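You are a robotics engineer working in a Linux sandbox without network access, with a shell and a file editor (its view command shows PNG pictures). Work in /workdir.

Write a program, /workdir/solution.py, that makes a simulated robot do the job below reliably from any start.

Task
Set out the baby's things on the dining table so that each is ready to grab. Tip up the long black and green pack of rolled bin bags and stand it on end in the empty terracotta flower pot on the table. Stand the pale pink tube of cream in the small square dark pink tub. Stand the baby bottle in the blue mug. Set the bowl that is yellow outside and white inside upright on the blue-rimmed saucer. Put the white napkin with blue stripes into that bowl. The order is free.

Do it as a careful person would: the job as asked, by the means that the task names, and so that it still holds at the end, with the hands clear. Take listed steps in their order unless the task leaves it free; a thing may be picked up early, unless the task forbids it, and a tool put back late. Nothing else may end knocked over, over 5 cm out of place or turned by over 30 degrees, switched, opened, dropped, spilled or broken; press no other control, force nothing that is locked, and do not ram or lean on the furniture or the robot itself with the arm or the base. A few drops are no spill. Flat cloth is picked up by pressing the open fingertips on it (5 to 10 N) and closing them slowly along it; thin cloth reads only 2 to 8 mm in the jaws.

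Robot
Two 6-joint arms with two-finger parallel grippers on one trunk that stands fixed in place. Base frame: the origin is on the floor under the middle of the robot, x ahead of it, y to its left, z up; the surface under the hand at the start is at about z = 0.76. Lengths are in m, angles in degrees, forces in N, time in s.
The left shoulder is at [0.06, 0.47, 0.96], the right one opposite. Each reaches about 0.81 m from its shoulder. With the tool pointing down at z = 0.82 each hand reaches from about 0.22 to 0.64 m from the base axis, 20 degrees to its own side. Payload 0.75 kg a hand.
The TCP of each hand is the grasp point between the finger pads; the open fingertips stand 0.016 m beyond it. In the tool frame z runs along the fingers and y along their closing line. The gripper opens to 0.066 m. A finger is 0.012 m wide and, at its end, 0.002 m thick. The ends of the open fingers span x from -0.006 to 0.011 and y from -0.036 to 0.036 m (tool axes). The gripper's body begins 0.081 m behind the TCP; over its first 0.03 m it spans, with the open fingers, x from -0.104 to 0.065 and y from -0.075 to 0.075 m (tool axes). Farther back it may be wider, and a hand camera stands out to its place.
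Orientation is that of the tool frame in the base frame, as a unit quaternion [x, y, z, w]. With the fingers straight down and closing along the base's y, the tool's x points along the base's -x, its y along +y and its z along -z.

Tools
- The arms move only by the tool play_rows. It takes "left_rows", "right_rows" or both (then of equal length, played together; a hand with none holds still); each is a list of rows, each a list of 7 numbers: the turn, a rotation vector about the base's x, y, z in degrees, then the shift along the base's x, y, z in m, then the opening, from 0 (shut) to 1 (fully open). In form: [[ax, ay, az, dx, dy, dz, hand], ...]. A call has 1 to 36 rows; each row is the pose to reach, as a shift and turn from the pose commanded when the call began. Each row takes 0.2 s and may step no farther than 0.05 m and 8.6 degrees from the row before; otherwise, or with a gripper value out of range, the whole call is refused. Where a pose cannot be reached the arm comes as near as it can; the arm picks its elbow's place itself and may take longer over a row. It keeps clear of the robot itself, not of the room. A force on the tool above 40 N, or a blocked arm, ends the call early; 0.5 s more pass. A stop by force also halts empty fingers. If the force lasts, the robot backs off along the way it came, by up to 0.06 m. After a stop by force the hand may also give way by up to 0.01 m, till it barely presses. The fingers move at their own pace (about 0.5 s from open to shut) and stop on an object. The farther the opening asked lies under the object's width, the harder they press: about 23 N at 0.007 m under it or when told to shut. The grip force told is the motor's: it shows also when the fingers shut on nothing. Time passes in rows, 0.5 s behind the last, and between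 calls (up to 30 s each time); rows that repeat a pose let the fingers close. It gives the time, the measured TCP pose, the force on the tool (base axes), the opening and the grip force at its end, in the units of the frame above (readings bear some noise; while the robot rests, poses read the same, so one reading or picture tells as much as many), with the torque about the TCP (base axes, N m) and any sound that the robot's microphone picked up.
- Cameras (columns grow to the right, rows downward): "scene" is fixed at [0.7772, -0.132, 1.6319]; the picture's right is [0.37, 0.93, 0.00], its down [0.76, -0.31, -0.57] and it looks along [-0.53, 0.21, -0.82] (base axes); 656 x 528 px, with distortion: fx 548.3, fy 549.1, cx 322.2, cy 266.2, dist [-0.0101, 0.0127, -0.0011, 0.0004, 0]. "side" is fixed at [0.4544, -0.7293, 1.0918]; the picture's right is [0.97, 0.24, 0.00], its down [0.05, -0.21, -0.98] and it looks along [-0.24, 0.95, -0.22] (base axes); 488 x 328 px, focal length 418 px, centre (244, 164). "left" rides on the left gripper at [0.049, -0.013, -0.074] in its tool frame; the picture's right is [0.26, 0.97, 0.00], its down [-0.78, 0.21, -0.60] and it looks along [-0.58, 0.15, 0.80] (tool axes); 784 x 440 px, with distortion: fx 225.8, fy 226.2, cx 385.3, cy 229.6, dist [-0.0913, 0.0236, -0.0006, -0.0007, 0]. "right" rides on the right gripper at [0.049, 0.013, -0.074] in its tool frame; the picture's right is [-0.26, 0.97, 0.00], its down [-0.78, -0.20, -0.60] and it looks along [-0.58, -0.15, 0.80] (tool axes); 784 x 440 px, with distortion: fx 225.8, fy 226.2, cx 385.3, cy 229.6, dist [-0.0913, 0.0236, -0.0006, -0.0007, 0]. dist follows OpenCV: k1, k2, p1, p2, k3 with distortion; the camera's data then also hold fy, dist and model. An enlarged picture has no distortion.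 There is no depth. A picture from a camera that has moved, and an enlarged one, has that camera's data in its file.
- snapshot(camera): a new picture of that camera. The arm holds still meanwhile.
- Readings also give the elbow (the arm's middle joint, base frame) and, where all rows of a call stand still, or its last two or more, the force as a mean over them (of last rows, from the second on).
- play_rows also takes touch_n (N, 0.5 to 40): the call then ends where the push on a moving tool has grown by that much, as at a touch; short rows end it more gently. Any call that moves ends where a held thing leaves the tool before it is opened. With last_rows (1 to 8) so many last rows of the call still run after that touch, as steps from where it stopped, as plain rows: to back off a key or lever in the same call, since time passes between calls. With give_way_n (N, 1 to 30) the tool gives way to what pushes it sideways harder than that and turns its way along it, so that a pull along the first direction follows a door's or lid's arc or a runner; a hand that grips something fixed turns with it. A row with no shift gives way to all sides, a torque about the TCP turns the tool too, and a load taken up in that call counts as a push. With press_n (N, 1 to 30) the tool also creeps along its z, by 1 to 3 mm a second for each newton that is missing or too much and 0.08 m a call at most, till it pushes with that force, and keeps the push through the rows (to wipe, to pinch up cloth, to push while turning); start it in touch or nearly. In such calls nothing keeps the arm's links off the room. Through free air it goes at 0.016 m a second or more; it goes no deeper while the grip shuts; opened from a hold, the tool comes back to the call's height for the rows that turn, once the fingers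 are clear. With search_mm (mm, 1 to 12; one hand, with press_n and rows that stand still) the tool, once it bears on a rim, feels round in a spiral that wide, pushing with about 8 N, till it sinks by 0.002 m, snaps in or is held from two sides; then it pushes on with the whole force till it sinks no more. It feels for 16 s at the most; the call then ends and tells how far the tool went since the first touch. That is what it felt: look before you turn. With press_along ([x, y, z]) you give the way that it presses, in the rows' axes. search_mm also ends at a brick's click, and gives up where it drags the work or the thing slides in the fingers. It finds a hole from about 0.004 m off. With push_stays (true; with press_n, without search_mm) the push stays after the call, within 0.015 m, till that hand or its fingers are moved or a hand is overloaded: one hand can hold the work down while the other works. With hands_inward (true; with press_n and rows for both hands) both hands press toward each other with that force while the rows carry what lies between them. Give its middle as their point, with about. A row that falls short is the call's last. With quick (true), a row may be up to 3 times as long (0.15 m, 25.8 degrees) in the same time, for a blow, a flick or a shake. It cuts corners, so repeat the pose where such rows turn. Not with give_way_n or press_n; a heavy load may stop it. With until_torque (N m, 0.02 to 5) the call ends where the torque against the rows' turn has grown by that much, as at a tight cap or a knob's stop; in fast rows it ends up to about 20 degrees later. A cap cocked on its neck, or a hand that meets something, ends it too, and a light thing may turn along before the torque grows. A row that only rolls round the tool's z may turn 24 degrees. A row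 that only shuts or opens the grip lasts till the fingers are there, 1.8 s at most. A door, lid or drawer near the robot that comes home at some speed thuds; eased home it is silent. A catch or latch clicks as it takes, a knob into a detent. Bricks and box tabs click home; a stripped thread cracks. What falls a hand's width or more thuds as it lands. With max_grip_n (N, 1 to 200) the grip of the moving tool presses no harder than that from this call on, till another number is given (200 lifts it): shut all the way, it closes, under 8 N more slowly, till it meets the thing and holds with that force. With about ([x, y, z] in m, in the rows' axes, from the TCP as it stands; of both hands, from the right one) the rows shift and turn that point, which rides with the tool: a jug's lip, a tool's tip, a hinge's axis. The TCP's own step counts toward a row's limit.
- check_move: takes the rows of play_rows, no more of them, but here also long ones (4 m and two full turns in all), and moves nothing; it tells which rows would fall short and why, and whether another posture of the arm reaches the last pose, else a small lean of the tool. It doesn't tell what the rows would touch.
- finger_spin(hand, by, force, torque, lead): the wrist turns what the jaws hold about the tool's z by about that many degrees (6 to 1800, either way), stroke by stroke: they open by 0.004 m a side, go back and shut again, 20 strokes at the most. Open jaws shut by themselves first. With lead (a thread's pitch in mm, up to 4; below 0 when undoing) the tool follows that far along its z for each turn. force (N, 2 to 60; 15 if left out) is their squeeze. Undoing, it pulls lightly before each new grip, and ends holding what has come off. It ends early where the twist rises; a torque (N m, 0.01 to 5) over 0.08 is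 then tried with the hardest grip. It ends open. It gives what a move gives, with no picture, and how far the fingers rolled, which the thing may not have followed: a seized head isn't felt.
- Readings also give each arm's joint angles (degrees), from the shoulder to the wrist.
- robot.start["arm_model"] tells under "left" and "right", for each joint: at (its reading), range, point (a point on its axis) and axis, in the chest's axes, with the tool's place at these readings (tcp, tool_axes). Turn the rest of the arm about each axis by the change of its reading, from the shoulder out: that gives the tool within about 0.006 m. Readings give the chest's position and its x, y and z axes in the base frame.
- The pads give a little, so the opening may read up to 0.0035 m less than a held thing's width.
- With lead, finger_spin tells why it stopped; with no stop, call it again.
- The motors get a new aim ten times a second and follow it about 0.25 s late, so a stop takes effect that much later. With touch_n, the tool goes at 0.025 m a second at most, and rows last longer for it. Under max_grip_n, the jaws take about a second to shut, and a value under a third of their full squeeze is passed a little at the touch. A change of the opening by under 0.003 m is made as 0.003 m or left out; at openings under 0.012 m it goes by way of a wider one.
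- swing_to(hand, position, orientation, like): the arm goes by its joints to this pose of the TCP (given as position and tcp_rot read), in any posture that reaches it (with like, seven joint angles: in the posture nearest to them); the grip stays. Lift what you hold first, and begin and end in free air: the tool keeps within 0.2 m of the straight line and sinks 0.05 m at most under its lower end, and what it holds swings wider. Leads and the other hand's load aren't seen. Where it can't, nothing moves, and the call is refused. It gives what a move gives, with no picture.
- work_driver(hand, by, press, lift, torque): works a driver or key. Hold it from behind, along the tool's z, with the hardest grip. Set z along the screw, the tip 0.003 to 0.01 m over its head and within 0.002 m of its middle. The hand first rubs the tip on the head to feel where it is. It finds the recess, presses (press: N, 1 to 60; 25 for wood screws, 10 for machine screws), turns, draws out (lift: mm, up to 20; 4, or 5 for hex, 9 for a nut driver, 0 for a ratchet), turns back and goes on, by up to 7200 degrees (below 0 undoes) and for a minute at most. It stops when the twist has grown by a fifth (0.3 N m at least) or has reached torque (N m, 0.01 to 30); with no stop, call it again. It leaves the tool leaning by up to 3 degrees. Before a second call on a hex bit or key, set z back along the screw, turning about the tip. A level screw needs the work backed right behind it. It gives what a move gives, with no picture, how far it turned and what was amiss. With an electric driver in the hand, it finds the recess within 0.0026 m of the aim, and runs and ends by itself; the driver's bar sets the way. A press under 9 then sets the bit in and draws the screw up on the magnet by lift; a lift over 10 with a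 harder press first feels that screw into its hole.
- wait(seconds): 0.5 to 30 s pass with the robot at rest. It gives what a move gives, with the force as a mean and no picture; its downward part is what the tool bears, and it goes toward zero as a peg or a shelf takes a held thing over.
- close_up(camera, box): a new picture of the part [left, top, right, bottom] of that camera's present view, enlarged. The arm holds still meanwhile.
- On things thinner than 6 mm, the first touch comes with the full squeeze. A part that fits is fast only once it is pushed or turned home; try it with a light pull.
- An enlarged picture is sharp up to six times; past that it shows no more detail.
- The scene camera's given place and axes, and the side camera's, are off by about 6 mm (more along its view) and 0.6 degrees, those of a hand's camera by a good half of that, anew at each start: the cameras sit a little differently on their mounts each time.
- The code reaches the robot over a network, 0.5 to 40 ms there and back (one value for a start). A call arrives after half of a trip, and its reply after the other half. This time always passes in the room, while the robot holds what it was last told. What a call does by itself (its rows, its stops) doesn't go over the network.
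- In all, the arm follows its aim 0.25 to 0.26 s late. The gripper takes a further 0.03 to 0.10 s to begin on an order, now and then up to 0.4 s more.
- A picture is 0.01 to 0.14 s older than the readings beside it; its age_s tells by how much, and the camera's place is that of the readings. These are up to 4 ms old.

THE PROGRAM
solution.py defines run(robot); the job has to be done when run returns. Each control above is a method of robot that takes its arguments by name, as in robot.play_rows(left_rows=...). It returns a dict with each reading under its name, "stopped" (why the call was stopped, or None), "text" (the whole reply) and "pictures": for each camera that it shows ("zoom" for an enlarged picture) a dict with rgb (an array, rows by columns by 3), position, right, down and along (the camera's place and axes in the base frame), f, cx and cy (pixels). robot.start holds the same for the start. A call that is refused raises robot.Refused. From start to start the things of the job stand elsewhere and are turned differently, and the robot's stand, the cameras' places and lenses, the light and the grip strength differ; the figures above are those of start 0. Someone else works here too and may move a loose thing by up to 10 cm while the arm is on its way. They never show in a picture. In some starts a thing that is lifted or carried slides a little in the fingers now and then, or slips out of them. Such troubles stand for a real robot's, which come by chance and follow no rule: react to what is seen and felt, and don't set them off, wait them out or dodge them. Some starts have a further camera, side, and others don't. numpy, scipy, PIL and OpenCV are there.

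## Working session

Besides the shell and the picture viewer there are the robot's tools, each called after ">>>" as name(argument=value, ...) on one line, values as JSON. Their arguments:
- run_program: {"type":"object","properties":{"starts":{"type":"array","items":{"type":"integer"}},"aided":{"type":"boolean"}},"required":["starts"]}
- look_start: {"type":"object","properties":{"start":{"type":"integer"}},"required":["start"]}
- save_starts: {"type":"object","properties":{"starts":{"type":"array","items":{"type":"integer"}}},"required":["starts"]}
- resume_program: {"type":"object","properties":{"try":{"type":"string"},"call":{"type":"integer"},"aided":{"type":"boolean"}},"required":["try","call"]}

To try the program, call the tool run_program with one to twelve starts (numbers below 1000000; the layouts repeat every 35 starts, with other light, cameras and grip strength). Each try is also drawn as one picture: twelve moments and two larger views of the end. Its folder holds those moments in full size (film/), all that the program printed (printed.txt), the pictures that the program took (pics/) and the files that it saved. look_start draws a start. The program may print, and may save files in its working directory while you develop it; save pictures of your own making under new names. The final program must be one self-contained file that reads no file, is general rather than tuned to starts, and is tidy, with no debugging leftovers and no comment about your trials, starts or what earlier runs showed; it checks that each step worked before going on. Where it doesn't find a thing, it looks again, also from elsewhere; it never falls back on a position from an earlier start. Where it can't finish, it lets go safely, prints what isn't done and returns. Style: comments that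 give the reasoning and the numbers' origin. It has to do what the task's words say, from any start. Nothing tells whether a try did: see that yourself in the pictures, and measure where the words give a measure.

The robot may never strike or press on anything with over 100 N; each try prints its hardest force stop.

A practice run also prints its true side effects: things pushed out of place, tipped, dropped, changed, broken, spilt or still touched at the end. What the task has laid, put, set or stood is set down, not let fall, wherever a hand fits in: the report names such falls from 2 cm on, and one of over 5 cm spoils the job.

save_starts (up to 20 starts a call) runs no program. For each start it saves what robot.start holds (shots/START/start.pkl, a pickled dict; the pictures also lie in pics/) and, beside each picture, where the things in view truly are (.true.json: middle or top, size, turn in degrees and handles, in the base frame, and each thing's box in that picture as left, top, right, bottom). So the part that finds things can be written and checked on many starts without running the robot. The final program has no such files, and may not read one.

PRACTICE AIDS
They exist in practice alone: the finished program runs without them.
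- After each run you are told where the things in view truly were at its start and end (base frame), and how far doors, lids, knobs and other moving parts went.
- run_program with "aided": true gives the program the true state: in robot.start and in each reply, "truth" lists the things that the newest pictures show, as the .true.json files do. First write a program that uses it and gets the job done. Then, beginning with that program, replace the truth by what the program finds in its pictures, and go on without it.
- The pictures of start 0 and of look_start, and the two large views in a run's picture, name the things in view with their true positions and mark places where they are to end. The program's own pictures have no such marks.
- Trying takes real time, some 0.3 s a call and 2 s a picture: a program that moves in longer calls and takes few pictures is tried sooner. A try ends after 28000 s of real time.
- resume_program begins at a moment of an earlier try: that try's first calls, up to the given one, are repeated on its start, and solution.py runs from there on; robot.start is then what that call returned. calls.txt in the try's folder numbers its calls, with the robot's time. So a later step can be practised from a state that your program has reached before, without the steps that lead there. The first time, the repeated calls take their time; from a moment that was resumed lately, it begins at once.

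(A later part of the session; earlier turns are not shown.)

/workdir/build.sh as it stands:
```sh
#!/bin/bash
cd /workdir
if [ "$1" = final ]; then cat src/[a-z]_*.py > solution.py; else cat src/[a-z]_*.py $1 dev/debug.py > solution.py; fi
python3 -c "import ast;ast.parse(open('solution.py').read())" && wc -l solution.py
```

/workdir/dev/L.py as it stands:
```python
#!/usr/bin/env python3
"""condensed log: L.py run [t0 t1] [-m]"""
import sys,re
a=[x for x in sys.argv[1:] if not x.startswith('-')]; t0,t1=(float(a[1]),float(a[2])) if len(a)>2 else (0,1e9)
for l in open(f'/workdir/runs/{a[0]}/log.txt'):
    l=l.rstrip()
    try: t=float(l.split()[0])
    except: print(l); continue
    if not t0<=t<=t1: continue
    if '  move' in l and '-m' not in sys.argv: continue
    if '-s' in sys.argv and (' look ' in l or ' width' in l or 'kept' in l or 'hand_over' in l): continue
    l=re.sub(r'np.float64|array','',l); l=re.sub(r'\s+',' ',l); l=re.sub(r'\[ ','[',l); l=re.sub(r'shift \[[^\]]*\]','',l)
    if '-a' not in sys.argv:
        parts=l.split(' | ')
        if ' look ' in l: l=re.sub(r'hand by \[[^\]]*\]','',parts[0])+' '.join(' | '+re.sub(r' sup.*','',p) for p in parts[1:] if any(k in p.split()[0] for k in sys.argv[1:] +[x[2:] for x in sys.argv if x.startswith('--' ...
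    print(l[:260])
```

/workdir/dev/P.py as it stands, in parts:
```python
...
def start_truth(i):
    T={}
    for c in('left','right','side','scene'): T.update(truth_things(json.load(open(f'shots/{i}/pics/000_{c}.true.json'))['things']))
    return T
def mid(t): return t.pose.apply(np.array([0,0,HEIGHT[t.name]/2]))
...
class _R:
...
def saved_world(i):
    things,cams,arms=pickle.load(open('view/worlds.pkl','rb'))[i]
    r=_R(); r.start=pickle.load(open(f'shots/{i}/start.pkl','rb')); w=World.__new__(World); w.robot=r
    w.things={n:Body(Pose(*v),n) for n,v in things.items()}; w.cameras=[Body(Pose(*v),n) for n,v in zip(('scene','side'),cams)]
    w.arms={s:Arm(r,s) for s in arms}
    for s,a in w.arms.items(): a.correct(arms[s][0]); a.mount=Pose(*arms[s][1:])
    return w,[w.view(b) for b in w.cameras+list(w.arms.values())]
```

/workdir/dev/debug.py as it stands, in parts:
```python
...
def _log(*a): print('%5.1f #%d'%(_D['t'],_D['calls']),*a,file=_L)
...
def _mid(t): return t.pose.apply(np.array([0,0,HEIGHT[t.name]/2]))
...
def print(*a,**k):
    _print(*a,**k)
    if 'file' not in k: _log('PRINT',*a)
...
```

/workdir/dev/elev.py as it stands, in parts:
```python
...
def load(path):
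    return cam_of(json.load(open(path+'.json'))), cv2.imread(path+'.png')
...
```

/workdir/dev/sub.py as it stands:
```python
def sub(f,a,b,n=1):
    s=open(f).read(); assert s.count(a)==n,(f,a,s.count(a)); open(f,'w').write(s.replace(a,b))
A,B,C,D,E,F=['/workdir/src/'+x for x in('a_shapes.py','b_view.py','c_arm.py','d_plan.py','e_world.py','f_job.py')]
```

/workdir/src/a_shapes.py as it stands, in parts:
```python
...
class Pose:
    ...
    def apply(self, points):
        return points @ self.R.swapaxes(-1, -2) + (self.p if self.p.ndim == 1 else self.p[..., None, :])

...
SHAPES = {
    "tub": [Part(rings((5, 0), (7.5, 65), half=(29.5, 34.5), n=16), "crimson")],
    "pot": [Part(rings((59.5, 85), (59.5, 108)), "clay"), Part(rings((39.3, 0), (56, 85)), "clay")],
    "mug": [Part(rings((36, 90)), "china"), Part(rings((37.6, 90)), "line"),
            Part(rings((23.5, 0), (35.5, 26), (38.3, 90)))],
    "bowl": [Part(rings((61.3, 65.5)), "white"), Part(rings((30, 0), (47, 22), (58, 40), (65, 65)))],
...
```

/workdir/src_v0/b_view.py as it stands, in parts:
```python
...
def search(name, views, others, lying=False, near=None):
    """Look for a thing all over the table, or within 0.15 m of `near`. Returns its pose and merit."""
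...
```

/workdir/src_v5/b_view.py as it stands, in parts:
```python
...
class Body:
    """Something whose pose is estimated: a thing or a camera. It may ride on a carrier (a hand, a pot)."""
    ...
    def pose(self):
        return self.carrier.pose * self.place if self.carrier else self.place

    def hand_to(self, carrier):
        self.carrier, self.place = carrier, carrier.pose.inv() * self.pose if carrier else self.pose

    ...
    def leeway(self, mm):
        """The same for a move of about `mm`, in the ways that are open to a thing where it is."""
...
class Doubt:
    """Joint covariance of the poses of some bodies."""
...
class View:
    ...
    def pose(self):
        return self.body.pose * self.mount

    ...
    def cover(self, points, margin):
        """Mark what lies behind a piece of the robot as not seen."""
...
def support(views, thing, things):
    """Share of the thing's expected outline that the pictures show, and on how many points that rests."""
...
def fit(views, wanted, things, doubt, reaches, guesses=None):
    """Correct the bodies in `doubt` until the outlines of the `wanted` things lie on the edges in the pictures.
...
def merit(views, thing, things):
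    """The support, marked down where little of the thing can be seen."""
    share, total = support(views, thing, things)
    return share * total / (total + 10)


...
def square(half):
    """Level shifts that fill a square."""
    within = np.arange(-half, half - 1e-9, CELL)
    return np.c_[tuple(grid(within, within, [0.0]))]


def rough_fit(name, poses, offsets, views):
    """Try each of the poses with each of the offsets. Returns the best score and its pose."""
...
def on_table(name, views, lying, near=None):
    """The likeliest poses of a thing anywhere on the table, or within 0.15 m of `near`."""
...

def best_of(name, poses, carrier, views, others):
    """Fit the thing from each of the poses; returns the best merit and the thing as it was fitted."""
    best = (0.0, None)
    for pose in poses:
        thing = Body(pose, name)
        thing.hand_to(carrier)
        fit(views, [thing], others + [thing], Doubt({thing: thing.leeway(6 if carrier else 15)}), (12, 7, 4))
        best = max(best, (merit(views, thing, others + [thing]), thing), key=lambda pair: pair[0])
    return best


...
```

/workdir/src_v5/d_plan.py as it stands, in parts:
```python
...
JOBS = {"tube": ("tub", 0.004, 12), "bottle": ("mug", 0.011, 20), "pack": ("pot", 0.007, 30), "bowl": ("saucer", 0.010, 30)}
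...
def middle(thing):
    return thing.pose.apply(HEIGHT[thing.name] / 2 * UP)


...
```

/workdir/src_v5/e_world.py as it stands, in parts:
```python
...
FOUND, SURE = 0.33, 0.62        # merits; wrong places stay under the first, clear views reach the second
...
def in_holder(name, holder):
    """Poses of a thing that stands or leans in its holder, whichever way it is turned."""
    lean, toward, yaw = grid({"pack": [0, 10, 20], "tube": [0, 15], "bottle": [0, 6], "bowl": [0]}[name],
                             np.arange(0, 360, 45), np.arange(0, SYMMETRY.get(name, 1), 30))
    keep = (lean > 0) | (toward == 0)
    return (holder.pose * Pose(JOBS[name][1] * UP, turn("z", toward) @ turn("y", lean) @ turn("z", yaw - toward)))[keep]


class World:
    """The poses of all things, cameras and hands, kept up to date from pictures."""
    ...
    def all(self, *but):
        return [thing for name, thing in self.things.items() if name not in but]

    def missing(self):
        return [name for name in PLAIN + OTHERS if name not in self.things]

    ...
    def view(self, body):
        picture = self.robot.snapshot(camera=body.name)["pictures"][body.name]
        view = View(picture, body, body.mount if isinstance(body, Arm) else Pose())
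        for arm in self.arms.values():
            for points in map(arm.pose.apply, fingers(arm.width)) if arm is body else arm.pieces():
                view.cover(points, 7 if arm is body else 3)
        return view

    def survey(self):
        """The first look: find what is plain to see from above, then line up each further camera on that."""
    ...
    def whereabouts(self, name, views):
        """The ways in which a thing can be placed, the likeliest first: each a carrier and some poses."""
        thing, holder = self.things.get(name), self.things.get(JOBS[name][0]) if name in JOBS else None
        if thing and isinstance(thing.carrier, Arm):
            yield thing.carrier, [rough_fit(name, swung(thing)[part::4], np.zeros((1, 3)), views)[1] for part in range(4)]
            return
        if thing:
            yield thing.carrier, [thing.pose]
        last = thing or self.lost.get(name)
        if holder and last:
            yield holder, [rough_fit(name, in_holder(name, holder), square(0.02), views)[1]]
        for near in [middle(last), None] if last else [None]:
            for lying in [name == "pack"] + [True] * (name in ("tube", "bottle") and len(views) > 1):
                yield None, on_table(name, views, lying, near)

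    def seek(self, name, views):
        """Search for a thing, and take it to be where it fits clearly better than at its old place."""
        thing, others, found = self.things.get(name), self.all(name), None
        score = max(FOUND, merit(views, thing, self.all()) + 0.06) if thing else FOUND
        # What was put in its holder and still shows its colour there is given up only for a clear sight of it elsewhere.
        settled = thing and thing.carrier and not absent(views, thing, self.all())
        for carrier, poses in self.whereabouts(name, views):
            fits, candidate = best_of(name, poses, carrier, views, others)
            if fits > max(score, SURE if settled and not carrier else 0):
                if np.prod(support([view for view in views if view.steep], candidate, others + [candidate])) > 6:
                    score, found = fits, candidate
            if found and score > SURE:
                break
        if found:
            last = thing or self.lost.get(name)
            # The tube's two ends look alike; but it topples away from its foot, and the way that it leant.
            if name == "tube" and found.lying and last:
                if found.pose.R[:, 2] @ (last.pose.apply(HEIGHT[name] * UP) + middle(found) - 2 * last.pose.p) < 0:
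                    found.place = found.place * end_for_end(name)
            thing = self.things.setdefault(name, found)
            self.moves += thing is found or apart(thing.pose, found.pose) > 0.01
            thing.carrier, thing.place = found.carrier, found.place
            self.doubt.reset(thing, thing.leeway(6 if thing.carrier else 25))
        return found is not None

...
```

```bash
cd /workdir && python3 dev/L.py 031_start88 0 500 -m --pack | cut -c1-260 | awk '$1>100 && $1<330' | head -90
```

```text
101.5 #72 move right to [498.4 -152.4 951.6] tilt 14 len 60 top 952 err [-0.7 0.6 0.2] [1.2 1.3 -7.9] w 66.0
101.5 #74 look 15 right  [0.4 0.3 -0.5]  
101.5 #74 PLAN pack left cost 38.2 (([-25.1, 25.2, -93.5]), ([0., 0., 143.]), ([-68.3, 18.3, -70.7]), (0.066))
115.9 #75 move right to [170. -320. 1060.] tilt 0 len 389 top 1060 err [1.3 -1.8 -0. ] [0.3 1. 18.9] w 66.0
123.7 #77 move left to [256. 43.8 881.4] tilt 25 len 363 top 1063 err [0.5 -0.2 -0. ] [-0.6 -0.2 -1.7] w 66.0
123.7 #79 seek mug 0.33 0.2s ->0.39 by [-241.8 283.5 -0.1] tilt 0
123.7 #79 seek bottle 0.06 0.7s ->0.38 by [238.5 -291.3 -11. ] tilt 0
123.7 #79 look 16 left  [-9. -2.1 7.1]  | mug err [-239.9 284.9 -0. ] tilt 0/0 z 0.805  | bottle err [-0.9 -7.2 -12. ] tilt 0/1 z 0.854 
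123.7 #79 PLAN pack left cost 256.2 (([-25.2, 25.1, -93.5]), ([0., 0., 143.]), ([-68.3, 18.3, -70.7]), (0.066))
139.5 #81 move left to [170. 320. 1060.] tilt 0 len 337 top 1060 err [-0.3 0.2 -0.3] [-0.3 1.2 2.9] w 66.0
144.8 #83 move right to [248.1 44. 883.2] tilt 21 len 419 top 1079 err [-0.4 0.6 -0.1] [0.8 1.2 -4.6] w 66.0
144.8 #85 seek mug 0.20 0.5s ->0.35 by [-15.7 0.2 0. ] tilt 0
144.8 #85 look 17 right  [-0.6 1.2 -1.6]  | mug err [-256. 287.2 -0. ] tilt 0/0 z 0.805  | bottle err [-1.4 -7.5 -12. ] tilt 0/1 z 0.854 
144.8 #85 PLAN pack left cost 44.9 (([-25.4, 24.9, -93.5]), ([0., 0., 143.]), ([-68.3, 18.3, -70.7]), (0.066))
159.9 #87 move right to [170. -320. 1060.] tilt 0 len 417 top 1060 err [0.4 -0.5 0.3] [0.4 0. 7.4] w 66.0
165.5 #89 move left to [254.7 45.1 877.7] tilt 25 len 389 top 1063 err [0. 0.3 0.1] [-1.5 1.1 -1.9] w 66.0
165.5 #91 seek mug 0.13 0.3s kept
165.5 #91 look 18 left  [0.4 -1. 0.3]  | mug err [-256.1 286.5 -0. ] tilt 0/0 z 0.805  | bottle err [-1.4 -7.6 -12. ] tilt 0/1 z 0.854 
167.8 #92 move left to [252.9 45.8 848. ] tilt 24 len 28 top 876 err [-0.1 0.1 -0.1] [0.4 -0.3 -1.6] w 60.0
167.8 #94 seek mug 0.13 0.4s ->0.34 by [257.3 -287. 0. ] tilt 0
167.8 #94 look 19 left  [-0.9 -0.2 0. ]  | bottle err [-1.9 -7.4 -12. ] tilt 0/1 z 0.854 
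167.8 #94 PLAN pack left cost 45.0 (([-25.6, 12.4, -95.9]), ([0., 0., 143.]), ([-68.3, 18.3, -70.7]), (0.066))
180.1 #96 move left to [245.7 57.2 873.4] tilt 17 len 106 top 901 err [-0.7 -0.8 0. ] [2.2 0. 8.9] w 60.0
180.1 #98 seek mug 0.34 0.4s ->0.44 by [-244.5 301.7 0. ] tilt 0
180.1 #98 seek bottle 0.37 0.9s kept
180.1 #98 look 20 left  [0.2 0.8 -0. ]  | mug err [-243.4 301. 0. ] tilt 0/0 z 0.805  | bottle err [-1.5 -7.6 -12. ] tilt 0/1 z 0.854 
180.1 #98 PLAN pack left cost 43.1 (([-25.2, 25. , -93.5]), ([0., 0., 143.]), ([-48.3, 12.9, -86.6]), (0.066))
192.4 #100 move left to [245.6 49.2 871.8] tilt 21 len 14 top 882 err [0.4 0.4 0.3] [-0.2 -0.4 -1. ] w 66.0
192.4 #102 seek mug 0.09 0.3s kept
192.4 #102 look 21 left  [0.3 -0.5 0.1]  | mug err [-243.1 300.3 0. ] tilt 0/0 z 0.805  | bottle err [-1.6 -7.6 -12. ] tilt 0/1 z 0.854 
194.7 #103 move left to [246.7 49.6 841.6] tilt 21 len 29 top 871 err [-0.1 0.2 -0.1] [0.3 1.6 2.3] w 66.0
194.7 #105 seek mug 0.10 0.3s ->0.35 by [243.9 -300.4 -0. ] tilt 0
194.7 #105 look 22 left  [-0.4 -0.1 0.4]  | bottle err [-2. -7.6 -12. ] tilt 0/1 z 0.854 
194.7 #105 PLAN pack left cost 44.5 (([-25.6, 12.3, -95.9]), ([0., 0., 143.]), ([-68.3, 18.3, -70.7]), (0.066))
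206.4 #107 move left to [245.8 57.2 873.1] tilt 17 len 103 top 901 err [-0.3 -1.1 0.1] [1.7 -0.7 9.1] w 66.0
206.4 #109 seek mug 0.34 0.3s ->0.47 by [-244.2 300.5 -0. ] tilt 0
206.4 #109 look 23 left  [0.6 0.4 -0.9]  | mug err [-243.1 299.7 -0. ] tilt 0/0 z 0.805  | bottle err [-1.6 -7.7 -12. ] tilt 0/1 z 0.854 
206.4 #109 PLAN pack left cost 43.1 (([-25.1, 25. , -93.5]), ([0., 0., 143.]), ([-48.3, 12.9, -86.6]), (0.066))
218.0 #111 move left to [246.1 49.2 871.6] tilt 21 len 13 top 881 err [0.5 0.9 -0. ] [-1. 1.3 -5.8] w 66.0
218.0 #113 seek mug 0.09 0.4s kept
218.0 #113 look 24 left  [0.4 -0.6 -0.1]  | mug err [-242.7 299.2 -0. ] tilt 0/0 z 0.805  | bottle err [-1.7 -7.7 -12. ] tilt 0/1 z 0.854 
220.3 #114 move left to [247. 49.5 841.4] tilt 21 len 24 top 866 err [-0.3 -0.3 0. ] [-0.6 -0.5 6. ] w 66.0
220.3 #116 seek mug 0.15 0.3s ->0.36 by [243.2 -299.6 0. ] tilt 0
220.3 #116 look 25 left  [-0.9 -0.2 0.9]  | bottle err [-2.1 -7.7 -12. ] tilt 0/1 z 0.854 
220.3 #116 PRINT Trouble: the pack does not stay in place
222.7 #117 width 66 -> 66.0 force 0.2 hand moved [-0. 0.5 -1.4]
225.3 #118 move left to [245.6 49.3 906.9] tilt 21 len 60 top 907 err [0.5 0.5 0. ] [1.7 -1.6 -7.2] w 66.0
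227.0 #119 move left to [247.3 47.6 959.7] tilt 22 len 60 top 960 err [0. -0. -0.1] [1.7 -1.9 -0.5] w 66.0
232.6 #121 move left to [170. 320. 1060.] tilt 0 len 303 top 1060 err [-0.2 -0.8 0.2] [-1.2 -0.5 2. ] w 66.0
232.6 #123 seek mug 0.37 0.3s kept
232.6 #123 seek bottle 0.40 1.1s ->0.50 by [4.2 10.9 10.1] tilt 4
232.6 #123 look 26 left  [3.2 -1.4 -3.7]  
232.6 #125 look 27 right  [0.9 -5. 3.3]  
232.6 #125 PLAN bowl left cost 2.5 (([17.9, -21. , -96.1]), ([-39.2, 46.7, 56. ]), ([17.7, -21.1, -96.1]), (0.036))
241.3 #127 move left to [525. 200.6 903.5] tilt 16 len 403 top 1058 err [0.4 -0.1 0.1] [-0.2 -2.6 -2. ] w 66.0
241.3 #129 seek mug 0.34 0.3s kept
241.3 #129 look 28 left  [-1.8 -4.9 2.8]  
243.5 #130 move left to [524.7 200.7 873.5] tilt 16 len 32 top 904 err [0.3 -0.1 0.2] [-1.8 2.4 -1.1] w 36.0
243.5 #132 seek mug 0.33 0.3s kept
243.5 #132 look 29 left  [0.3 -0.1 0.6]  
245.7 #133 move left to [529.7 194.6 844.7] tilt 16 len 30 top 873 err [0.2 0.2 0.1] [-0.2 -0.9 0.4] w 36.0
245.7 #135 seek mug 0.33 0.3s kept
245.7 #135 look 30 left  [0. 0.1 0.1]  
247.9 #136 move left to [534.9 188.3 815.9] tilt 16 len 30 top 845 err [-0.2 0. -0.2] [0.3 -0.4 0.5] w 36.0
250.2 #137 width 0 -> 3.6 force 28.9 hand moved [0.9 -1.3 -1.5]
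251.9 #138 move left to [536.2 186.7 844.9] tilt 17 len 30 top 845 err [1. 1.9 0.3] [-5.7 3.4 -15.2] w 3.6
251.9 #140 seek mug 0.34 0.3s kept
251.9 #140 look 31 left  [0.4 -0.1 -0.7]  
261.7 #142 move left to [307. 319.1 852.4] tilt 15 len 499 top 958 err [-0.3 -0.7 -0.4] [-1.8 0.3 4.8] w 3.6
261.7 #144 seek mug 0.31 0.3s kept
261.7 #144 look 32 left  [-0.7 -1.7 3.8]  | bowl* err [-1.6 3.3 5.4] tilt 3/1 z 0.835 
263.9 #145 move left to [307.2 314.8 843.6] tilt 15 len 18 top 861 err [-0.1 -0.2 0.1] [-0.1 0.1 -1.6] w 3.6
263.9 #147 seek mug 0.31 0.3s kept
263.9 #147 look 33 left  [1.9 0.5 -2.1]  
265.9 #148 move left to [306.4 317.1 827.1] tilt 15 len 13 top 840 err [0.1 0.5 0.1] [-0.4 1.2 1.4] w 3.6
267.5 #149 move left to [306.4 317.1 820.1] tilt 15 len 8 top 828 err [-0.3 -0.4 -0.6] [0.2 0.4 1.9] w 3.6
268.6 #150 move left to [306.4 317.1 820.1] tilt 15 len 2 top 822 err [-0.2 -0.2 0.2] [1.2 0.1 1.5] w 3.6
271.4 #151 width 36 -> 35.5 force 0.1 hand moved [0. -0.6 0.1]
273.5 #152 move left to [321.3 324.3 879.6] tilt 15 len 60 top 880 err [0.6 0.6 0.5] [-0.6 -1.4 -4.6] w 35.5
273.5 #154 look 34 left  [-0.3 -0.4 -0.6]  
273.5 #154 PLAN pack left cost 43.1 (([-25.4, 24.7, -93.5]), ([0., 0., 143.]), ([-48.3, 12.9, -86.6]), (0.066))
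292.4 #157 move left to [253.5 46.3 877. ] tilt 25 len 385 top 918 err [0.1 -0.4 0.1] [-0.2 -0.7 -0.8] w 35.5
292.4 #159 seek mug 0.35 0.3s kept
292.4 #159 look 35 left  [0. 3.5 0.9]  
294.6 #160 move left to [254.2 45.3 846.5] tilt 25 len 31 top 877 err [0.5 -0.1 -0.1] [-0.4 1.9 -0.4] w 60.5
294.6 #162 seek mug 0.33 0.3s kept
294.6 #162 look 36 left  [-0.7 0.1 -0.3]  
296.7 #163 move left to [243.3 52.8 819.4] tilt 26 len 29 top 846 err [0.3 0.1 -0.3] [-0.6 1.7 -3.6] w 60.5
296.7 #165 seek mug 0.34 0.3s kept
296.7 #165 look 37 left  [0.2 0.4 -0.5]  
```

```bash
cd /workdir && python3 - <<'E'
import glob,re,numpy as np
for f in sorted(glob.glob('runs/01[67]_*/log.txt')+glob.glob('runs/02[569]_*/log.txt')+glob.glob('runs/031_*/log.txt')):
    for l in open(f):
        m=re.search(r'seek (.*?) ([\d.]+) [\d.]+s ->([\d.]+) by \[(.*?)\]',l)
        if m:
            d=np.linalg.norm([float(x) for x in m[4].split()])
            if d>35: print(f.split('/')[1],l.strip()[:110])
E
```

```text
016_start58 177.5 #130 seek pack 0.41 0.8s ->0.63 by [-15.7  42.1  -2.7] tilt 13
017_start42 136.2 #116 seek pack 0.34 2.7s ->0.49 by [ -3.  -73.4  -0.2] tilt 90
017_start44 215.2 #188 seek bowl 0.09 0.1s ->0.72 by [  1.5 -43.8  -0. ] tilt 0
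017_start73 167.0 #144 seek bowl 0.09 0.1s ->0.70 by [-54.6 -54.9  -0.3] tilt 0
025_start94 200.2 #137 seek pack 0.06 3.0s ->0.36 by [56.4  5.7 -6.5] tilt 22
025_start99 148.0 #104 seek pack 0.14 3.3s ->0.61 by [ 41.9 -45.9   0.4] tilt 90
026_start48 106.7 #63 seek pack 0.33 2.8s ->0.44 by [ -5.4 -58.5  -2.1] tilt 90
026_start55 77.1 #54 seek pack 0.31 3.3s ->0.62 by [  0.  -41.6   2. ] tilt 90
031_start82 173.1 #118 seek bowl 0.14 0.2s ->0.70 by [-231.5  318.4    0.2] tilt 0
031_start82 181.7 #122 seek bowl 0.44 0.2s ->0.51 by [ 205.1 -296.     0. ] tilt 0
031_start83 180.0 #127 seek tissue box 0.26 0.2s ->0.34 by [28.6 48.2  0.1] tilt 0
031_start83 223.2 #148 seek tissue box 0.28 0.2s ->0.50 by [-26.8 -48.5  -0. ] tilt 0
031_start88 123.7 #79 seek mug 0.33 0.2s ->0.39 by [-241.8  283.5   -0.1] tilt 0
031_start88 123.7 #79 seek bottle 0.06 0.7s ->0.38 by [ 238.5 -291.3  -11. ] tilt 0
031_start88 167.8 #94 seek mug 0.13 0.4s ->0.34 by [ 257.3 -287.     0. ] tilt 0
031_start88 180.1 #98 seek mug 0.34 0.4s ->0.44 by [-244.5  301.7    0. ] tilt 0
031_start88 194.7 #105 seek mug 0.10 0.3s ->0.35 by [ 243.9 -300.4   -0. ] tilt 0
031_start88 206.4 #109 seek mug 0.34 0.3s ->0.47 by [-244.2  300.5   -0. ] tilt 0
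031_start88 220.3 #116 seek mug 0.15 0.3s ->0.36 by [ 243.2 -299.6    0. ] tilt 0
```

View /workdir/runs/031_start88/look016.jpg

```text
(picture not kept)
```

View /workdir/runs/031_start97/look014.jpg

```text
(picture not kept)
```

```bash
cd /workdir && python3 dev/L.py 031_start82 150 215 -m --bowl -u | cut -c1-240
```

```text
150.2 #101 move left to [389. 121.3 996.8] tilt 32 len 23 top 1020 err [-0.4 -0.2 -0.4] [0.1 2. 3.8] w 48.7
151.3 #102 move left to [389. 121.3 996.8] tilt 32 len 4 top 1001 err [0. -0.1 0.1] [-0.6 0.8 -0.2] w 48.7
151.3 #104 look 21 left  [-0.3 -0.2 -1.2]  sup tube 0.98/14 sup bottle 0.67/24 sup pack 0.77/68
154.7 #105 move left to [389. 121.5 915. ] tilt 31 len 80 top 995 err [0.1 0.2 0.6] [-1. 2.1 0. ] w 48.7
156.0 #106 move left to [389. 121.5 908. ] tilt 31 len 7 top 915 err [0. -0.4 0.2] [0.8 0.9 3.4] w 48.7
157.1 #107 move left to [389. 121.5 908. ] tilt 31 len 4 top 911 err [0.1 -0.6 -0.6] [1.2 0.3 3.4] w 48.7
158.8 #108 width 66 -> 65.8 force 0.0 hand moved [-1.9 -2.5 -4.6]
160.9 #109 move left to [364.5 99. 958. ] tilt 31 len 60 top 958 err [0.7 0.6 0.4] [0.9 -1.5 -6. ] w 65.8
160.9 #111 look 22 left  [-0.6 -0.7 -0.4]  sup tube 0.98/18 sup bottle 0.68/24 sup pack 0.81/74
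160.9 #111 PLAN bowl left cost 5.3 (([38.3, -25.3, -88.8]), ([0., 61., 56.]), ([38.3, -25.5, -88.8]), (0.036))
171.3 #113 move left to [574.1 126.9 899.2] tilt 27 len 433 top 1041 err [-0.1 0.4 0.5] [-2. 3.4 -0.1] w 65.8
171.3 #115 look 23 left  [2.5 5.8 0.6]  | tissue box err [3.1 -0.2 8.7] tilt 0/0 z 0.794 sup tube 0.00/0 sup bottle 0.66/24 sup pack 1.00/6
173.1 #116 move left to [575.2 126.4 869.3] tilt 27 len 32 top 900 err [-0. 0.1 -0.3] [-2.7 -2.5 -2.3] w 35.8
173.1 #118 seek bowl 0.14 0.2s ->0.70 by [-231.5 318.4 0.2] tilt 0
173.1 #118 look 24 left  [2.1 -5.6 15.3]  | tissue box err [3.6 -0.2 8.7] tilt 0/0 z 0.794  | bowl err [-204.5 291. -0.3] tilt 0/0 z 0.793 sup tube 0.00/0 sup bottle 0.63/25 sup pack 1.00/1
173.1 #118 PLAN bowl left cost 1.5 (([-25.9, 9.4, -96.1]), ([57.3, -20.9, 56. ]), ([-25.9, 9.4, -96.1]), (0.036))
181.7 #120 move left to [441.2 359.2 903.7] tilt 16 len 276 top 904 err [-0.3 0.4 0.2] [-0.6 0.3 1.9] w 35.8
181.7 #122 seek bowl 0.44 0.2s ->0.51 by [205.1 -296. 0. ] tilt 0
181.7 #122 look 25 left  [-0.3 8.3 -3.7]  sup tube 0.88/25 sup bottle 0.64/25 sup pack 0.87/40
181.7 #122 PLAN bowl left cost 3.7 (([13.1, -27.3, -95.3]), ([0., 61., 56.]), ([13.1, -27.3, -95.3]), (0.036))
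189.9 #124 move left to [566.2 172.5 903.2] tilt 18 len 232 top 903 err [0.5 -0.1 0.2] [-0.9 -1.1 -1.5] w 35.8
189.9 #126 look 26 left  [-5.8 -5.7 -8.2]  sup tube 0.00/0 sup bottle 0.65/25 sup pack 0.00/0
191.6 #127 move left to [566.5 172.1 873.2] tilt 18 len 22 top 894 err [0.4 0.3 0.2] [-0.2 1.2 -1. ] w 35.8
191.6 #129 look 27 left  [0.2 0. -0.2]  sup tube 1.00/8 sup bottle 0.61/25 sup pack 0.00/0
193.4 #130 move left to [570.4 163.7 844.6] tilt 18 len 29 top 872 err [-0.2 -0.1 -0.2] [0.3 -0.3 -0.3] w 35.8
193.4 #132 look 28 left  [-0.2 0. -0.8]  sup tube 1.00/11 sup bottle 0.59/25 sup pack 0.00/0
195.2 #133 move left to [574.4 155.5 816. ] tilt 18 len 29 top 843 err [0.1 -0.1 0.1] [-1.2 -0.4 0.2] w 35.8
196.9 #134 width 0 -> 3.4 force 32.5 hand moved [0.7 -0.9 -1.3]
198.6 #135 move left to [574. 154.2 844.9] tilt 18 len 30 top 845 err [0.9 1.7 -0.5] [-4.1 1.8 -17.6] w 3.4
198.6 #137 look 29 left  [-0.1 0.2 -0.5]  | bowl* err [0.8 0.7 -0.3] tilt 2/2 z 0.807 sup tube 1.00/9 sup bottle 0.64/25 sup bowl 0.78/24 sup pack 0.00/0
208.4 #139 move left to [381.9 387.5 852.8] tilt 15 len 532 top 975 err [0.1 -0.7 -0.3] [-3.2 -0.7 2.2] w 3.4
208.4 #141 look 30 left  [2.1 -3. -0.5]  | bowl* err [0.2 -0.7 0.4] tilt 1/1 z 0.831 sup tube 1.00/14 sup bottle 0.68/25 sup bowl 1.00/16 sup pack 0.95/28
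210.3 #142 move left to [382.6 387.6 835.1] tilt 15 len 20 top 854 err [-0.2 -0.1 0.3] [-0.5 1.3 -0.4] w 3.4
210.3 #144 look 31 left  [0.8 -0.1 0.3]  | bowl* err [0.8 -0.8 0.8] tilt 0/1 z 0.812 sup tube 1.00/14 sup bottle 0.72/25 sup bowl 1.00/16 sup pack 0.96/28
211.8 #145 move left to [382.9 387.7 828.9] tilt 15 len 6 top 835 err [-0. 0.3 -0.2] [-1.1 -0.8 -0.6] w 3.4
213.1 #146 move left to [382.9 387.7 821.9] tilt 15 len 7 top 828 err [0.1 -0. 0. ] [1.3 0.6 0.9] w 3.4
215.0 #147 width 36 -> 36.5 force 0.0 hand moved [0. 0.1 -0.3]
```

```bash
cd /workdir && cat dev/P.py; head -40 dev/p2.py; ls runs/031_start82/pics | tail -12; cat runs/031_start82/pics/$(ls runs/031_start82/pics | grep json | tail -3 | head -1) | head -c 700; ls runs/031_start82
```

```text
import glob
for _f in sorted(glob.glob('/workdir/src/[a-z]_*.py')): exec(compile(open(_f).read(),_f,'exec'))
import pickle,json,time
np.set_printoptions(precision=2,suppress=True,linewidth=200)
NAMES={'roll of bin bags':'pack','flower pot':'pot','hand cream tube':'tube','sponge caddy':'tub','baby bottle':'bottle','tea mug':'mug','breakfast bowl':'bowl','saucer':'saucer','tissue box':'tissue box'}
def truth_things(T):
    out={}
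    for t in T:
        if t['name'] in NAMES and 'centre' in t:
            n=NAMES[t['name']]; x,y=t['centre'][:2]
            if n=='mug': x-=.0143*np.cos(np.radians(t['yaw'])); y-=.0143*np.sin(np.radians(t['yaw']))
            out[n]=Body(resting(n,n=='pack',x,y,t['yaw']+90*(n=='tissue box')),n)
    return out
def start_truth(i):
    T={}
    for c in('left','right','side','scene'): T.update(truth_things(json.load(open(f'shots/{i}/pics/000_{c}.true.json'))['things']))
    return T
def mid(t): return t.pose.apply(np.array([0,0,HEIGHT[t.name]/2]))
def draw(view,things,k=1,match=True):
    im=cv2.resize(np.clip(view.rgb[...,::-1]*(0.5+0.5*view.free[...,None]),0,255).astype(np.uint8),None,fx=k,fy=k,interpolation=cv2.INTER_CUBIC)
    for t in traces([view],things,things):
        off,fits=t.match(3)
        for u,o,f,sc in zip(t.uv,off,fits,t.scale):
            cv2.circle(im,tuple((((u+.5)*k-.5)*16).astype(int).tolist()),16,(0,255,0) if f>.3 and abs(o)<1.3+.8*sc else (0,0,255),-1,cv2.LINE_AA,4)
    return im
class _R:
    def snapshot(s,camera): return s.start
def saved_world(i):
    things,cams,arms=pickle.load(open('view/worlds.pkl','rb'))[i]
    r=_R(); r.start=pickle.load(open(f'shots/{i}/start.pkl','rb')); w=World.__new__(World); w.robot=r
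    w.things={n:Body(Pose(*v),n) for n,v in things.items()}; w.cameras=[Body(Pose(*v),n) for n,v in zip(('scene','side'),cams)]
    w.arms={s:Arm(r,s) for s in arms}
    for s,a in w.arms.items(): a.correct(arms[s][0]); a.mount=Pose(*arms[s][1:])
    return w,[w.view(b) for b in w.cameras+list(w.arms.values())]
import sys; sys.path.insert(0,'dev')
from P import *
def e(p,side): return np.degrees(joints(p,side)[...,2]).min()
for i in map(int,sys.argv[1:]):
    T=start_truth(i); out=[]; t0=time.time()
    if 'tissue box' not in T: T['tissue box']=Body(resting('tissue box',False,T['saucer'].pose.p[0]+.105,T['saucer'].pose.p[1]+.195,0),'tissue box')
    sp=np.vstack([t.pose.apply(SKINS[n]) for n,t in T.items()])*[1,1,0]; TB=Part(np.vstack([sp,sp+2*UP]))
    for name in JOBS:
        th,ho=T[name],T[JOBS[name][0]]; room=Room([t for n,t in T.items() if n!=name]); nd=0
        plan=plan_move(th,ho,room)
        while name=='pack' and plan.cost>25 and nd<3:
            d,g=plan_drag(th,room,TB)
            if not(d.cost+10<plan.cost and apart(d.grasp(th),g)>.005): break
            th.place=g*d.grasp(th).inv()*th.pose; nd+=1; plan=plan_move(th,ho,room)
        if plan.side is None: out.append(name+' NONE'); continue
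        s=plan.side; path=plan.raising(th); hv=hover_height(name); pts=hand_skin(plan.width)
        goals=ho.pose*seats(name)*plan.held; c=room.visit_cost(s,goals,pts,hv)+.5*abs(joints(goals,s)-joints(path[-1],s)).max(1); k=c.argmin()
        load=np.vstack([hand_skin(.04),(plan.held.inv()*plan.footing.inv()).apply(SKINS[name])])
        rc,route=plan_route(s,path[-1].shifted(LIFT*UP*(not th.lying)),goals[k].shifted(hv*UP),room,load)
        out.append('%s %s%s c%3.0f e%3.0f/%3.0f/%3.0f t%2.0f'%(name[:4],s[0],'d'*nd,plan.cost,e(path,s),e(route,s),min(e(goals[k],s),e(goals[k].shifted(hv*UP),s)),np.degrees(np.arccos(-path[0].R[2,2].clip(-1,1)))))
        th.place=ho.pose*seats(name)[k]*plan.footing.inv(); out[-1]+=" L%+d"%np.sign((seats(name)[k].R.T@UP)[0].round(3))
    print('%2d'%i,' | '.join(out),flush=True)
191_scene.json
191_scene.png
192_left.json
192_left.png
195_scene.json
195_scene.png
196_left.json
196_left.png
197_scene.json
197_scene.png
198_right.json
198_right.png
{"position": [0.1284, 0.3536, 1.1364], "right": [0.4833, 0.8693, 0.1031], "down": [0.6895, -0.4506, 0.5671], "along": [0.5394, -0.203, -0.8171], "f": 225.8, "cx": 385.3, "cy": 229.6, "fy": 226.2, "dist": [-0.0913, 0.0236, -0.0006, -0.0007, 0], "model": "radial", "age_s": 0.051}calls.txt
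dbg.pkl
film
film.png
log.txt
look000.jpg
look001.jpg
look002.jpg
look003.jpg
look004.jpg
look005.jpg
look006.jpg
look007.jpg
look008.jpg
look009.jpg
look010.jpg
look011.jpg
look012.jpg
look013.jpg
look014.jpg
look015.jpg
look016.jpg
look017.jpg
look018.jpg
look019.jpg
look020.jpg
look021.jpg
look022.jpg
look023.jpg
look024.jpg
look025.jpg
look026.jpg
look027.jpg
look028.jpg
look029.jpg
look030.jpg
look031.jpg
look032.jpg
look033.jpg
look034.jpg
look035.jpg
look036.jpg
look037.jpg
pics
printed.txt
solution.py
```

```bash
cd /workdir && cat > dev/h1.py <<'E'
import sys; sys.path.insert(0,'dev')
from P import *
def hidden(views, thing, others):
    near=[o for o in others if np.linalg.norm(middle(o)-middle(thing))<0.25]
    hits=total=0
    for o in near:
        for sign,scene in ((1,others),(-1,others+[thing])):
            s,t=support(views,o,scene); hits+=sign*s*t; total+=sign*t
    return hits,total
for i in map(int,sys.argv[1:]):
    w,views=saved_world(i); out=[]
    for n,t in w.things.items():
        h,tt=hidden(views,t,w.all(n))
        if tt>5 and h/tt>.3: out.append('TRUE %s %.0f/%.0f'%(n,h,tt))
    for label,vs in (('S',views[:1]),('SS',views[:2]),('SSH',views[:3])):
      for n in ['bowl','bottle','tube','pack','mug']:
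        t=w.things[n]; others=w.all(n)
        ms=[]
        for v in vs:
            m=copy.copy(v); m.free=v.free.copy()
            for part in SHAPES[n]: m.cover(t.pose.apply(part.points),6)
            ms.append(m)
        cands=[]
        if n in JOBS:
            ho=w.things[JOBS[n][0]]; cands.append((ho,[rough_fit(n,in_holder(n,ho),square(.02),ms)[1]]))
        if n in('bowl','mug'): cands.append((None,on_table(n,ms,False)))
        for c,poses in cands:
            f,cand=best_of(n,poses,c,ms,others)
            if f>FOUND:
                h,tt=hidden(ms,cand,others); out.append('%s:%s%s %.2f %.0f/%.0f'%(label,n,'*' if c else '',f,h,tt))
    print(i,' | '.join(out),flush=True)
E
(python3 dev/h1.py $(seq 0 2 34) > /tmp/h1a.txt &  python3 dev/h1.py $(seq 1 2 33) > /tmp/h1b.txt; wait); cat /tmp/h1a.txt /tmp/h1b.txt | cut -c1-250
```

```text
0 S:bowl* 0.71 56/60 | S:bowl 0.49 56/60 | SS:bowl* 0.54 62/72 | SS:bowl 0.39 61/75 | SSH:bowl* 0.35 96/111 | SSH:bowl 0.37 95/110
2 S:bowl 0.37 53/60 | SS:bowl 0.47 69/88
4 S:bowl* 0.56 54/60 | S:bowl 0.58 54/60 | SS:bowl* 0.34 73/102 | SS:bowl 0.36 71/98
6 S:bowl 0.55 35/46 | SS:bowl 0.51 35/50 | SSH:bowl* 0.36 78/103
1 TRUE tube 3/5 | S:bowl* 0.48 57/60 | S:bowl 0.59 57/60 | SS:bowl 0.41 70/85
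3 TRUE bottle 4/8 | S:bowl 0.59 52/60 | SS:bowl 0.39 68/91 | SSH:bowl* 0.36 92/100 | SSH:bowl 0.35 90/98
5 TRUE tub 2/6 | S:bowl* 0.49 50/60 | S:bowl 0.41 50/60 | SS:bowl* 0.37 82/107 | SS:bowl 0.46 64/81 | SSH:bowl* 0.38 115/126 | SSH:bowl 0.36 83/100
7 S:bowl 0.36 37/54 | SSH:bowl* 0.33 70/93
9 S:bowl 0.50 37/60 | SS:bowl 0.44 66/87 | SSH:bowl 0.37 93/114
11 S:bowl 0.44 24/52 | S:mug 0.41 8/18
13 S:bowl 0.53 54/60 | S:mug 0.34 3/11 | SS:bowl 0.37 67/87 | SS:mug 0.35 11/28 | SSH:bowl* 0.34 94/100 | SSH:bowl 0.35 91/97
15 TRUE bottle 4/7 | S:bowl 0.57 44/60 | SS:bowl 0.43 57/102
17 TRUE bottle 4/6 | TRUE pack 3/6 | S:bowl 0.34 44/50 | S:mug 0.35 0/0Traceback (most recent call last):
  File "/workdir/dev/h1.py", line 17, in <module>
    t=w.things[n]; others=w.all(n)
      ~~~~~~~~^^^
KeyError: 'pack'
Traceback (most recent call last):
  File "/workdir/dev/h1.py", line 17, in <module>
    t=w.things[n]; others=w.all(n)
      ~~~~~~~~^^^
KeyError: 'pack'
```

```bash
cd /workdir && python3 - <<'E'
import sys; sys.path.insert(0,'dev')
from sub import *
sub(B,'''def best_of(name, poses, carrier, views, others):
    """Fit the thing from each of the poses; returns the best merit and the thing as it was fitted."""
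    best = (0.0, None)
    for pose in poses:
        thing = Body(pose, name)
        thing.hand_to(carrier)
        fit(views, [thing], others + [thing], Doubt({thing: thing.leeway(6 if carrier else 15)}), (12, 7, 4))
        best = max(best, (merit(views, thing, others + [thing]), thing), key=lambda pair: pair[0])
    return best
''','''def seen_through(views, thing, others):
    """Whether the pictures show outlines that the thing would hide, more than by chance. Then it is
    not there, however well it fits: from above, the empty saucer passes for a bowl."""
    hits = total = 0.0
    for other in others:
        if np.linalg.norm(other.pose.p - thing.pose.p) < 0.25:
            for sign, things in ((1, others), (-1, others + [thing])):
                share, count = support(views, other, things)
                hits, total = hits + sign * share * count, total + sign * count
    return hits > 8 + 0.3 * total


def best_of(name, poses, carrier, views, others, score):
    """Fit the thing from each of the poses. Returns the best merit and the thing as it was fitted,
    or None for the thing if no merit is over `score`."""
    best = None
    for pose in poses:
        thing = Body(pose, name)
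        thing.hand_to(carrier)
        things = others + [thing]
        fit(views, [thing], things, Doubt({thing: thing.leeway(6 if carrier else 15)}), (12, 7, 4))
        fits = merit(views, thing, things)
        if fits > score and np.prod(support([view for view in views if view.steep], thing, things)) > 6:
            if not seen_through(views, thing, others):
                score, best = fits, thing
    return score, best
''')
sub(E,'''            fits, candidate = best_of(name, poses, carrier, views, others)
            if fits > max(score, SURE if settled and not carrier else 0):
                if np.prod(support([view for view in views if view.steep], candidate, others + [candidate])) > 6:
                    score, found = fits, candidate
''','''            fits, candidate = best_of(name, poses, carrier, views, others, max(score, SURE if settled and not carrier else 0))
            if candidate:
                score, found = fits, candidate
''')
sub(E,'''        for near in [middle(last), None] if last else [None]:
''','''        # A holder that has been filled was seen from close by, and cannot be far from there.
        filled = thing and any(other.carrier is thing for other in self.all())
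        for near in ([middle(last)] if last else []) + ([] if filled else [None]):
''')
E
cat >> dev/debug.py <<'E'
_st=seen_through
def seen_through(views,thing,others):
    hits=total=0
    for o in others:
        if np.linalg.norm(o.pose.p-thing.pose.p)<.25:
            for sign,th in((1,others),(-1,others+[thing])):
                s,c=support(views,o,th); hits+=sign*s*c; total+=sign*c
    r=hits>8+.3*total
    if hits>5: _log('  THROUGH',thing.name,thing.carrier and thing.carrier.name,_mid(thing)*1000,'%.0f/%.0f'%(hits,total),r)
    return r
_review=World.review
def _review2(self,watched):
    _review(self,watched)
    for n in watched:
        if n in self.things and self.things[n].carrier and not isinstance(self.things[n].carrier,Arm): seen_through(self.views,self.things[n],self.all(n))
World.review=_review2
E
cat > dev/x_noside.py <<'E'


_init0 = World.__init__
def _init1(self, robot):
    import os
    _init0(self, robot)
    self.cameras = self.cameras[:1]
World.__init__ = _init1
E
./build.sh dev/x_noside.py; sed -n 1,30p dev/s2.py
```

```text
1774 solution.py
import sys; sys.path.insert(0,'dev')
from P import *; from sheet import sheet
class R: pass
ims=[]
for i in (33,0,23,36,19):
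    r=R(); r.start=pickle.load(open(f'shots/{i}/start.pkl','rb')); w=World(r); T=start_truth(i)
    m=np.median([mid(t)-mid(T[n]) for n,t in w.things.items() if n in T],0)*[1,1,0]
    print(i,'pack' in w.things and (mid(w.things['pack'])-mid(T['pack'])-m)*1000, 'pack' in w.things and w.things['pack'].pose.R[:,2], T['pack'].pose.R[:,2])
    w.things['pack']=Body(T['pack'].pose.shifted(m),'pack')
    views=[w.view(b,r.start['pictures'][b.name]) for b in w.cameras+list(w.arms.values())]
    for v in (views[0],views[2]):
        u=v.project(mid(w.things['pack'])).astype(int).clip(0); im=draw(v,w.all(),3)
        im=np.pad(im,((300,300),(300,300),(0,0))); ims.append(im[u[1]*3+180:u[1]*3+420,u[0]*3+60:u[0]*3+540])
        lk=np.pad(cv2.resize(v.like('wrapper')*255,None,fx=3,fy=3),300).astype(np.uint8); ims.append(cv2.cvtColor(lk[u[1]*3+180:u[1]*3+420,u[0]*3+60:u[0]*3+540],8))
    if 0 and 'tissue box' in w.things:
        b=w.things['tissue box']; pts=Pose(b.pose.p).apply(np.array([[x,-.062,.035] for x in(-.08,0,.08)]))
        print('   box face',[sample(v.tone,v.project(pts)).round(2).tolist() for v in views[:2]])
sheet(ims,4,'view/s1.png')
```

```bash
cd /workdir && cat > dev/h2.py <<'E'
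import sys; sys.path.insert(0,'dev')
import P
from P import *
rej=[]
_s=P.seen_through
def st(views,t,o):
    r=_s(views,t,o)
    if r: rej.append((t.name,mid(t)))
    return r
P.seen_through=st
for i in map(int,sys.argv[1:]):
    r=P._R(); r.start=pickle.load(open(f'shots/{i}/start.pkl','rb')); T=start_truth(i); out=''
    for ns in (0,1):
        rej.clear(); w=World(r); w.cameras=w.cameras[:2-ns]; w.survey()
        out+=' || miss %s'%w.missing()
        out+=' wrong %s'%[(n,round(1000*np.linalg.norm(mid(t)-mid(T[n])))) for n,t in w.things.items() if n in T and np.linalg.norm(mid(t)-mid(T[n]))>.025]
        out+=' rejected-true %s'%[n for n,p in rej if n in T and np.linalg.norm(p-mid(T[n]))<.02]+' rej %d'%len(rej)
    print(i,out,flush=True)
E
(python3 dev/h2.py $(seq 0 2 38) > /tmp/h2a.txt 2>&1 &  python3 dev/h2.py $(seq 1 2 39) > /tmp/h2b.txt 2>&1; wait); cat /tmp/h2a.txt /tmp/h2b.txt | cut -c1-250
```

```text
0  || miss [] wrong [] rejected-true [] rej 0 || miss [] wrong [] rejected-true [] rej 0
2  || miss [] wrong [] rejected-true [] rej 0 || miss [] wrong [] rejected-true [] rej 0
4  || miss [] wrong [] rejected-true [] rej 0 || miss [] wrong [] rejected-true [] rej 0
6  || miss [] wrong [] rejected-true [] rej 0 || miss [] wrong [] rejected-true [] rej 0
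8  || miss [] wrong [] rejected-true [] rej 0 || miss [] wrong [] rejected-true [] rej 0
10  || miss [] wrong [] rejected-true [] rej 0 || miss [] wrong [] rejected-true [] rej 0
12  || miss [] wrong [] rejected-true [] rej 0 || miss [] wrong [] rejected-true [] rej 0
14  || miss [] wrong [] rejected-true [] rej 0 || miss [] wrong [] rejected-true [] rej 0
16  || miss [] wrong [] rejected-true [] rej 0 || miss [] wrong [] rejected-true [] rej 0
18  || miss [] wrong [] rejected-true [] rej 0 || miss [] wrong [] rejected-true [] rej 0
20  || miss [] wrong [] rejected-true [] rej 0 || miss [] wrong [] rejected-true [] rej 0
22  || miss [] wrong [] rejected-true [] rej 0 || miss [] wrong [] rejected-true [] rej 0
24  || miss [] wrong [] rejected-true [] rej 0 || miss [] wrong [] rejected-true [] rej 0
26  || miss [] wrong [] rejected-true [] rej 0 || miss [] wrong [] rejected-true [] rej 0
28  || miss [] wrong [] rejected-true [] rej 0 || miss [] wrong [] rejected-true [] rej 0
30  || miss [] wrong [] rejected-true [] rej 0 || miss [] wrong [] rejected-true [] rej 0
32  || miss [] wrong [] rejected-true [] rej 0 || miss [] wrong [] rejected-true [] rej 0
34  || miss [] wrong [] rejected-true [] rej 0 || miss [] wrong [] rejected-true [] rej 0
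36  || miss [] wrong [] rejected-true [] rej 0 || miss ['pack'] wrong [] rejected-true [] rej 0
38  || miss [] wrong [] rejected-true [] rej 0 || miss [] wrong [] rejected-true [] rej 0
1  || miss [] wrong [] rejected-true [] rej 0 || miss [] wrong [] rejected-true [] rej 0
3  || miss [] wrong [] rejected-true [] rej 0 || miss [] wrong [] rejected-true [] rej 0
5  || miss [] wrong [] rejected-true [] rej 0 || miss [] wrong [] rejected-true [] rej 0
7  || miss [] wrong [] rejected-true [] rej 0 || miss [] wrong [] rejected-true [] rej 0
9  || miss [] wrong [] rejected-true [] rej 0 || miss [] wrong [] rejected-true [] rej 0
11  || miss [] wrong [] rejected-true [] rej 0 || miss [] wrong [] rejected-true [] rej 0
13  || miss [] wrong [] rejected-true [] rej 0 || miss [] wrong [] rejected-true [] rej 0
15  || miss [] wrong [] rejected-true [] rej 0 || miss [] wrong [] rejected-true [] rej 0
17  || miss [] wrong [] rejected-true [] rej 0 || miss [] wrong [] rejected-true [] rej 0
19  || miss ['pack'] wrong [] rejected-true [] rej 0 || miss [] wrong [] rejected-true [] rej 1
21  || miss [] wrong [] rejected-true [] rej 0 || miss [] wrong [] rejected-true [] rej 0
23  || miss [] wrong [] rejected-true [] rej 0 || miss [] wrong [] rejected-true [] rej 0
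25  || miss [] wrong [] rejected-true [] rej 0 || miss [] wrong [] rejected-true [] rej 0
27  || miss [] wrong [] rejected-true [] rej 0 || miss [] wrong [] rejected-true [] rej 0
29  || miss [] wrong [] rejected-true [] rej 0 || miss [] wrong [] rejected-true [] rej 0
31  || miss [] wrong [] rejected-true [] rej 0 || miss [] wrong [] rejected-true [] rej 0
33  || miss [] wrong [] rejected-true [] rej 0 || miss [] wrong [] rejected-true [] rej 0
35  || miss [] wrong [] rejected-true [] rej 0 || miss [] wrong [] rejected-true [] rej 0
37  || miss [] wrong [] rejected-true [] rej 0 || miss ['bowl'] wrong [] rejected-true [] rej 1
39  || miss ['pack'] wrong [] rejected-true [] rej 0 || miss ['pack'] wrong [] rejected-true [] rej 0
```

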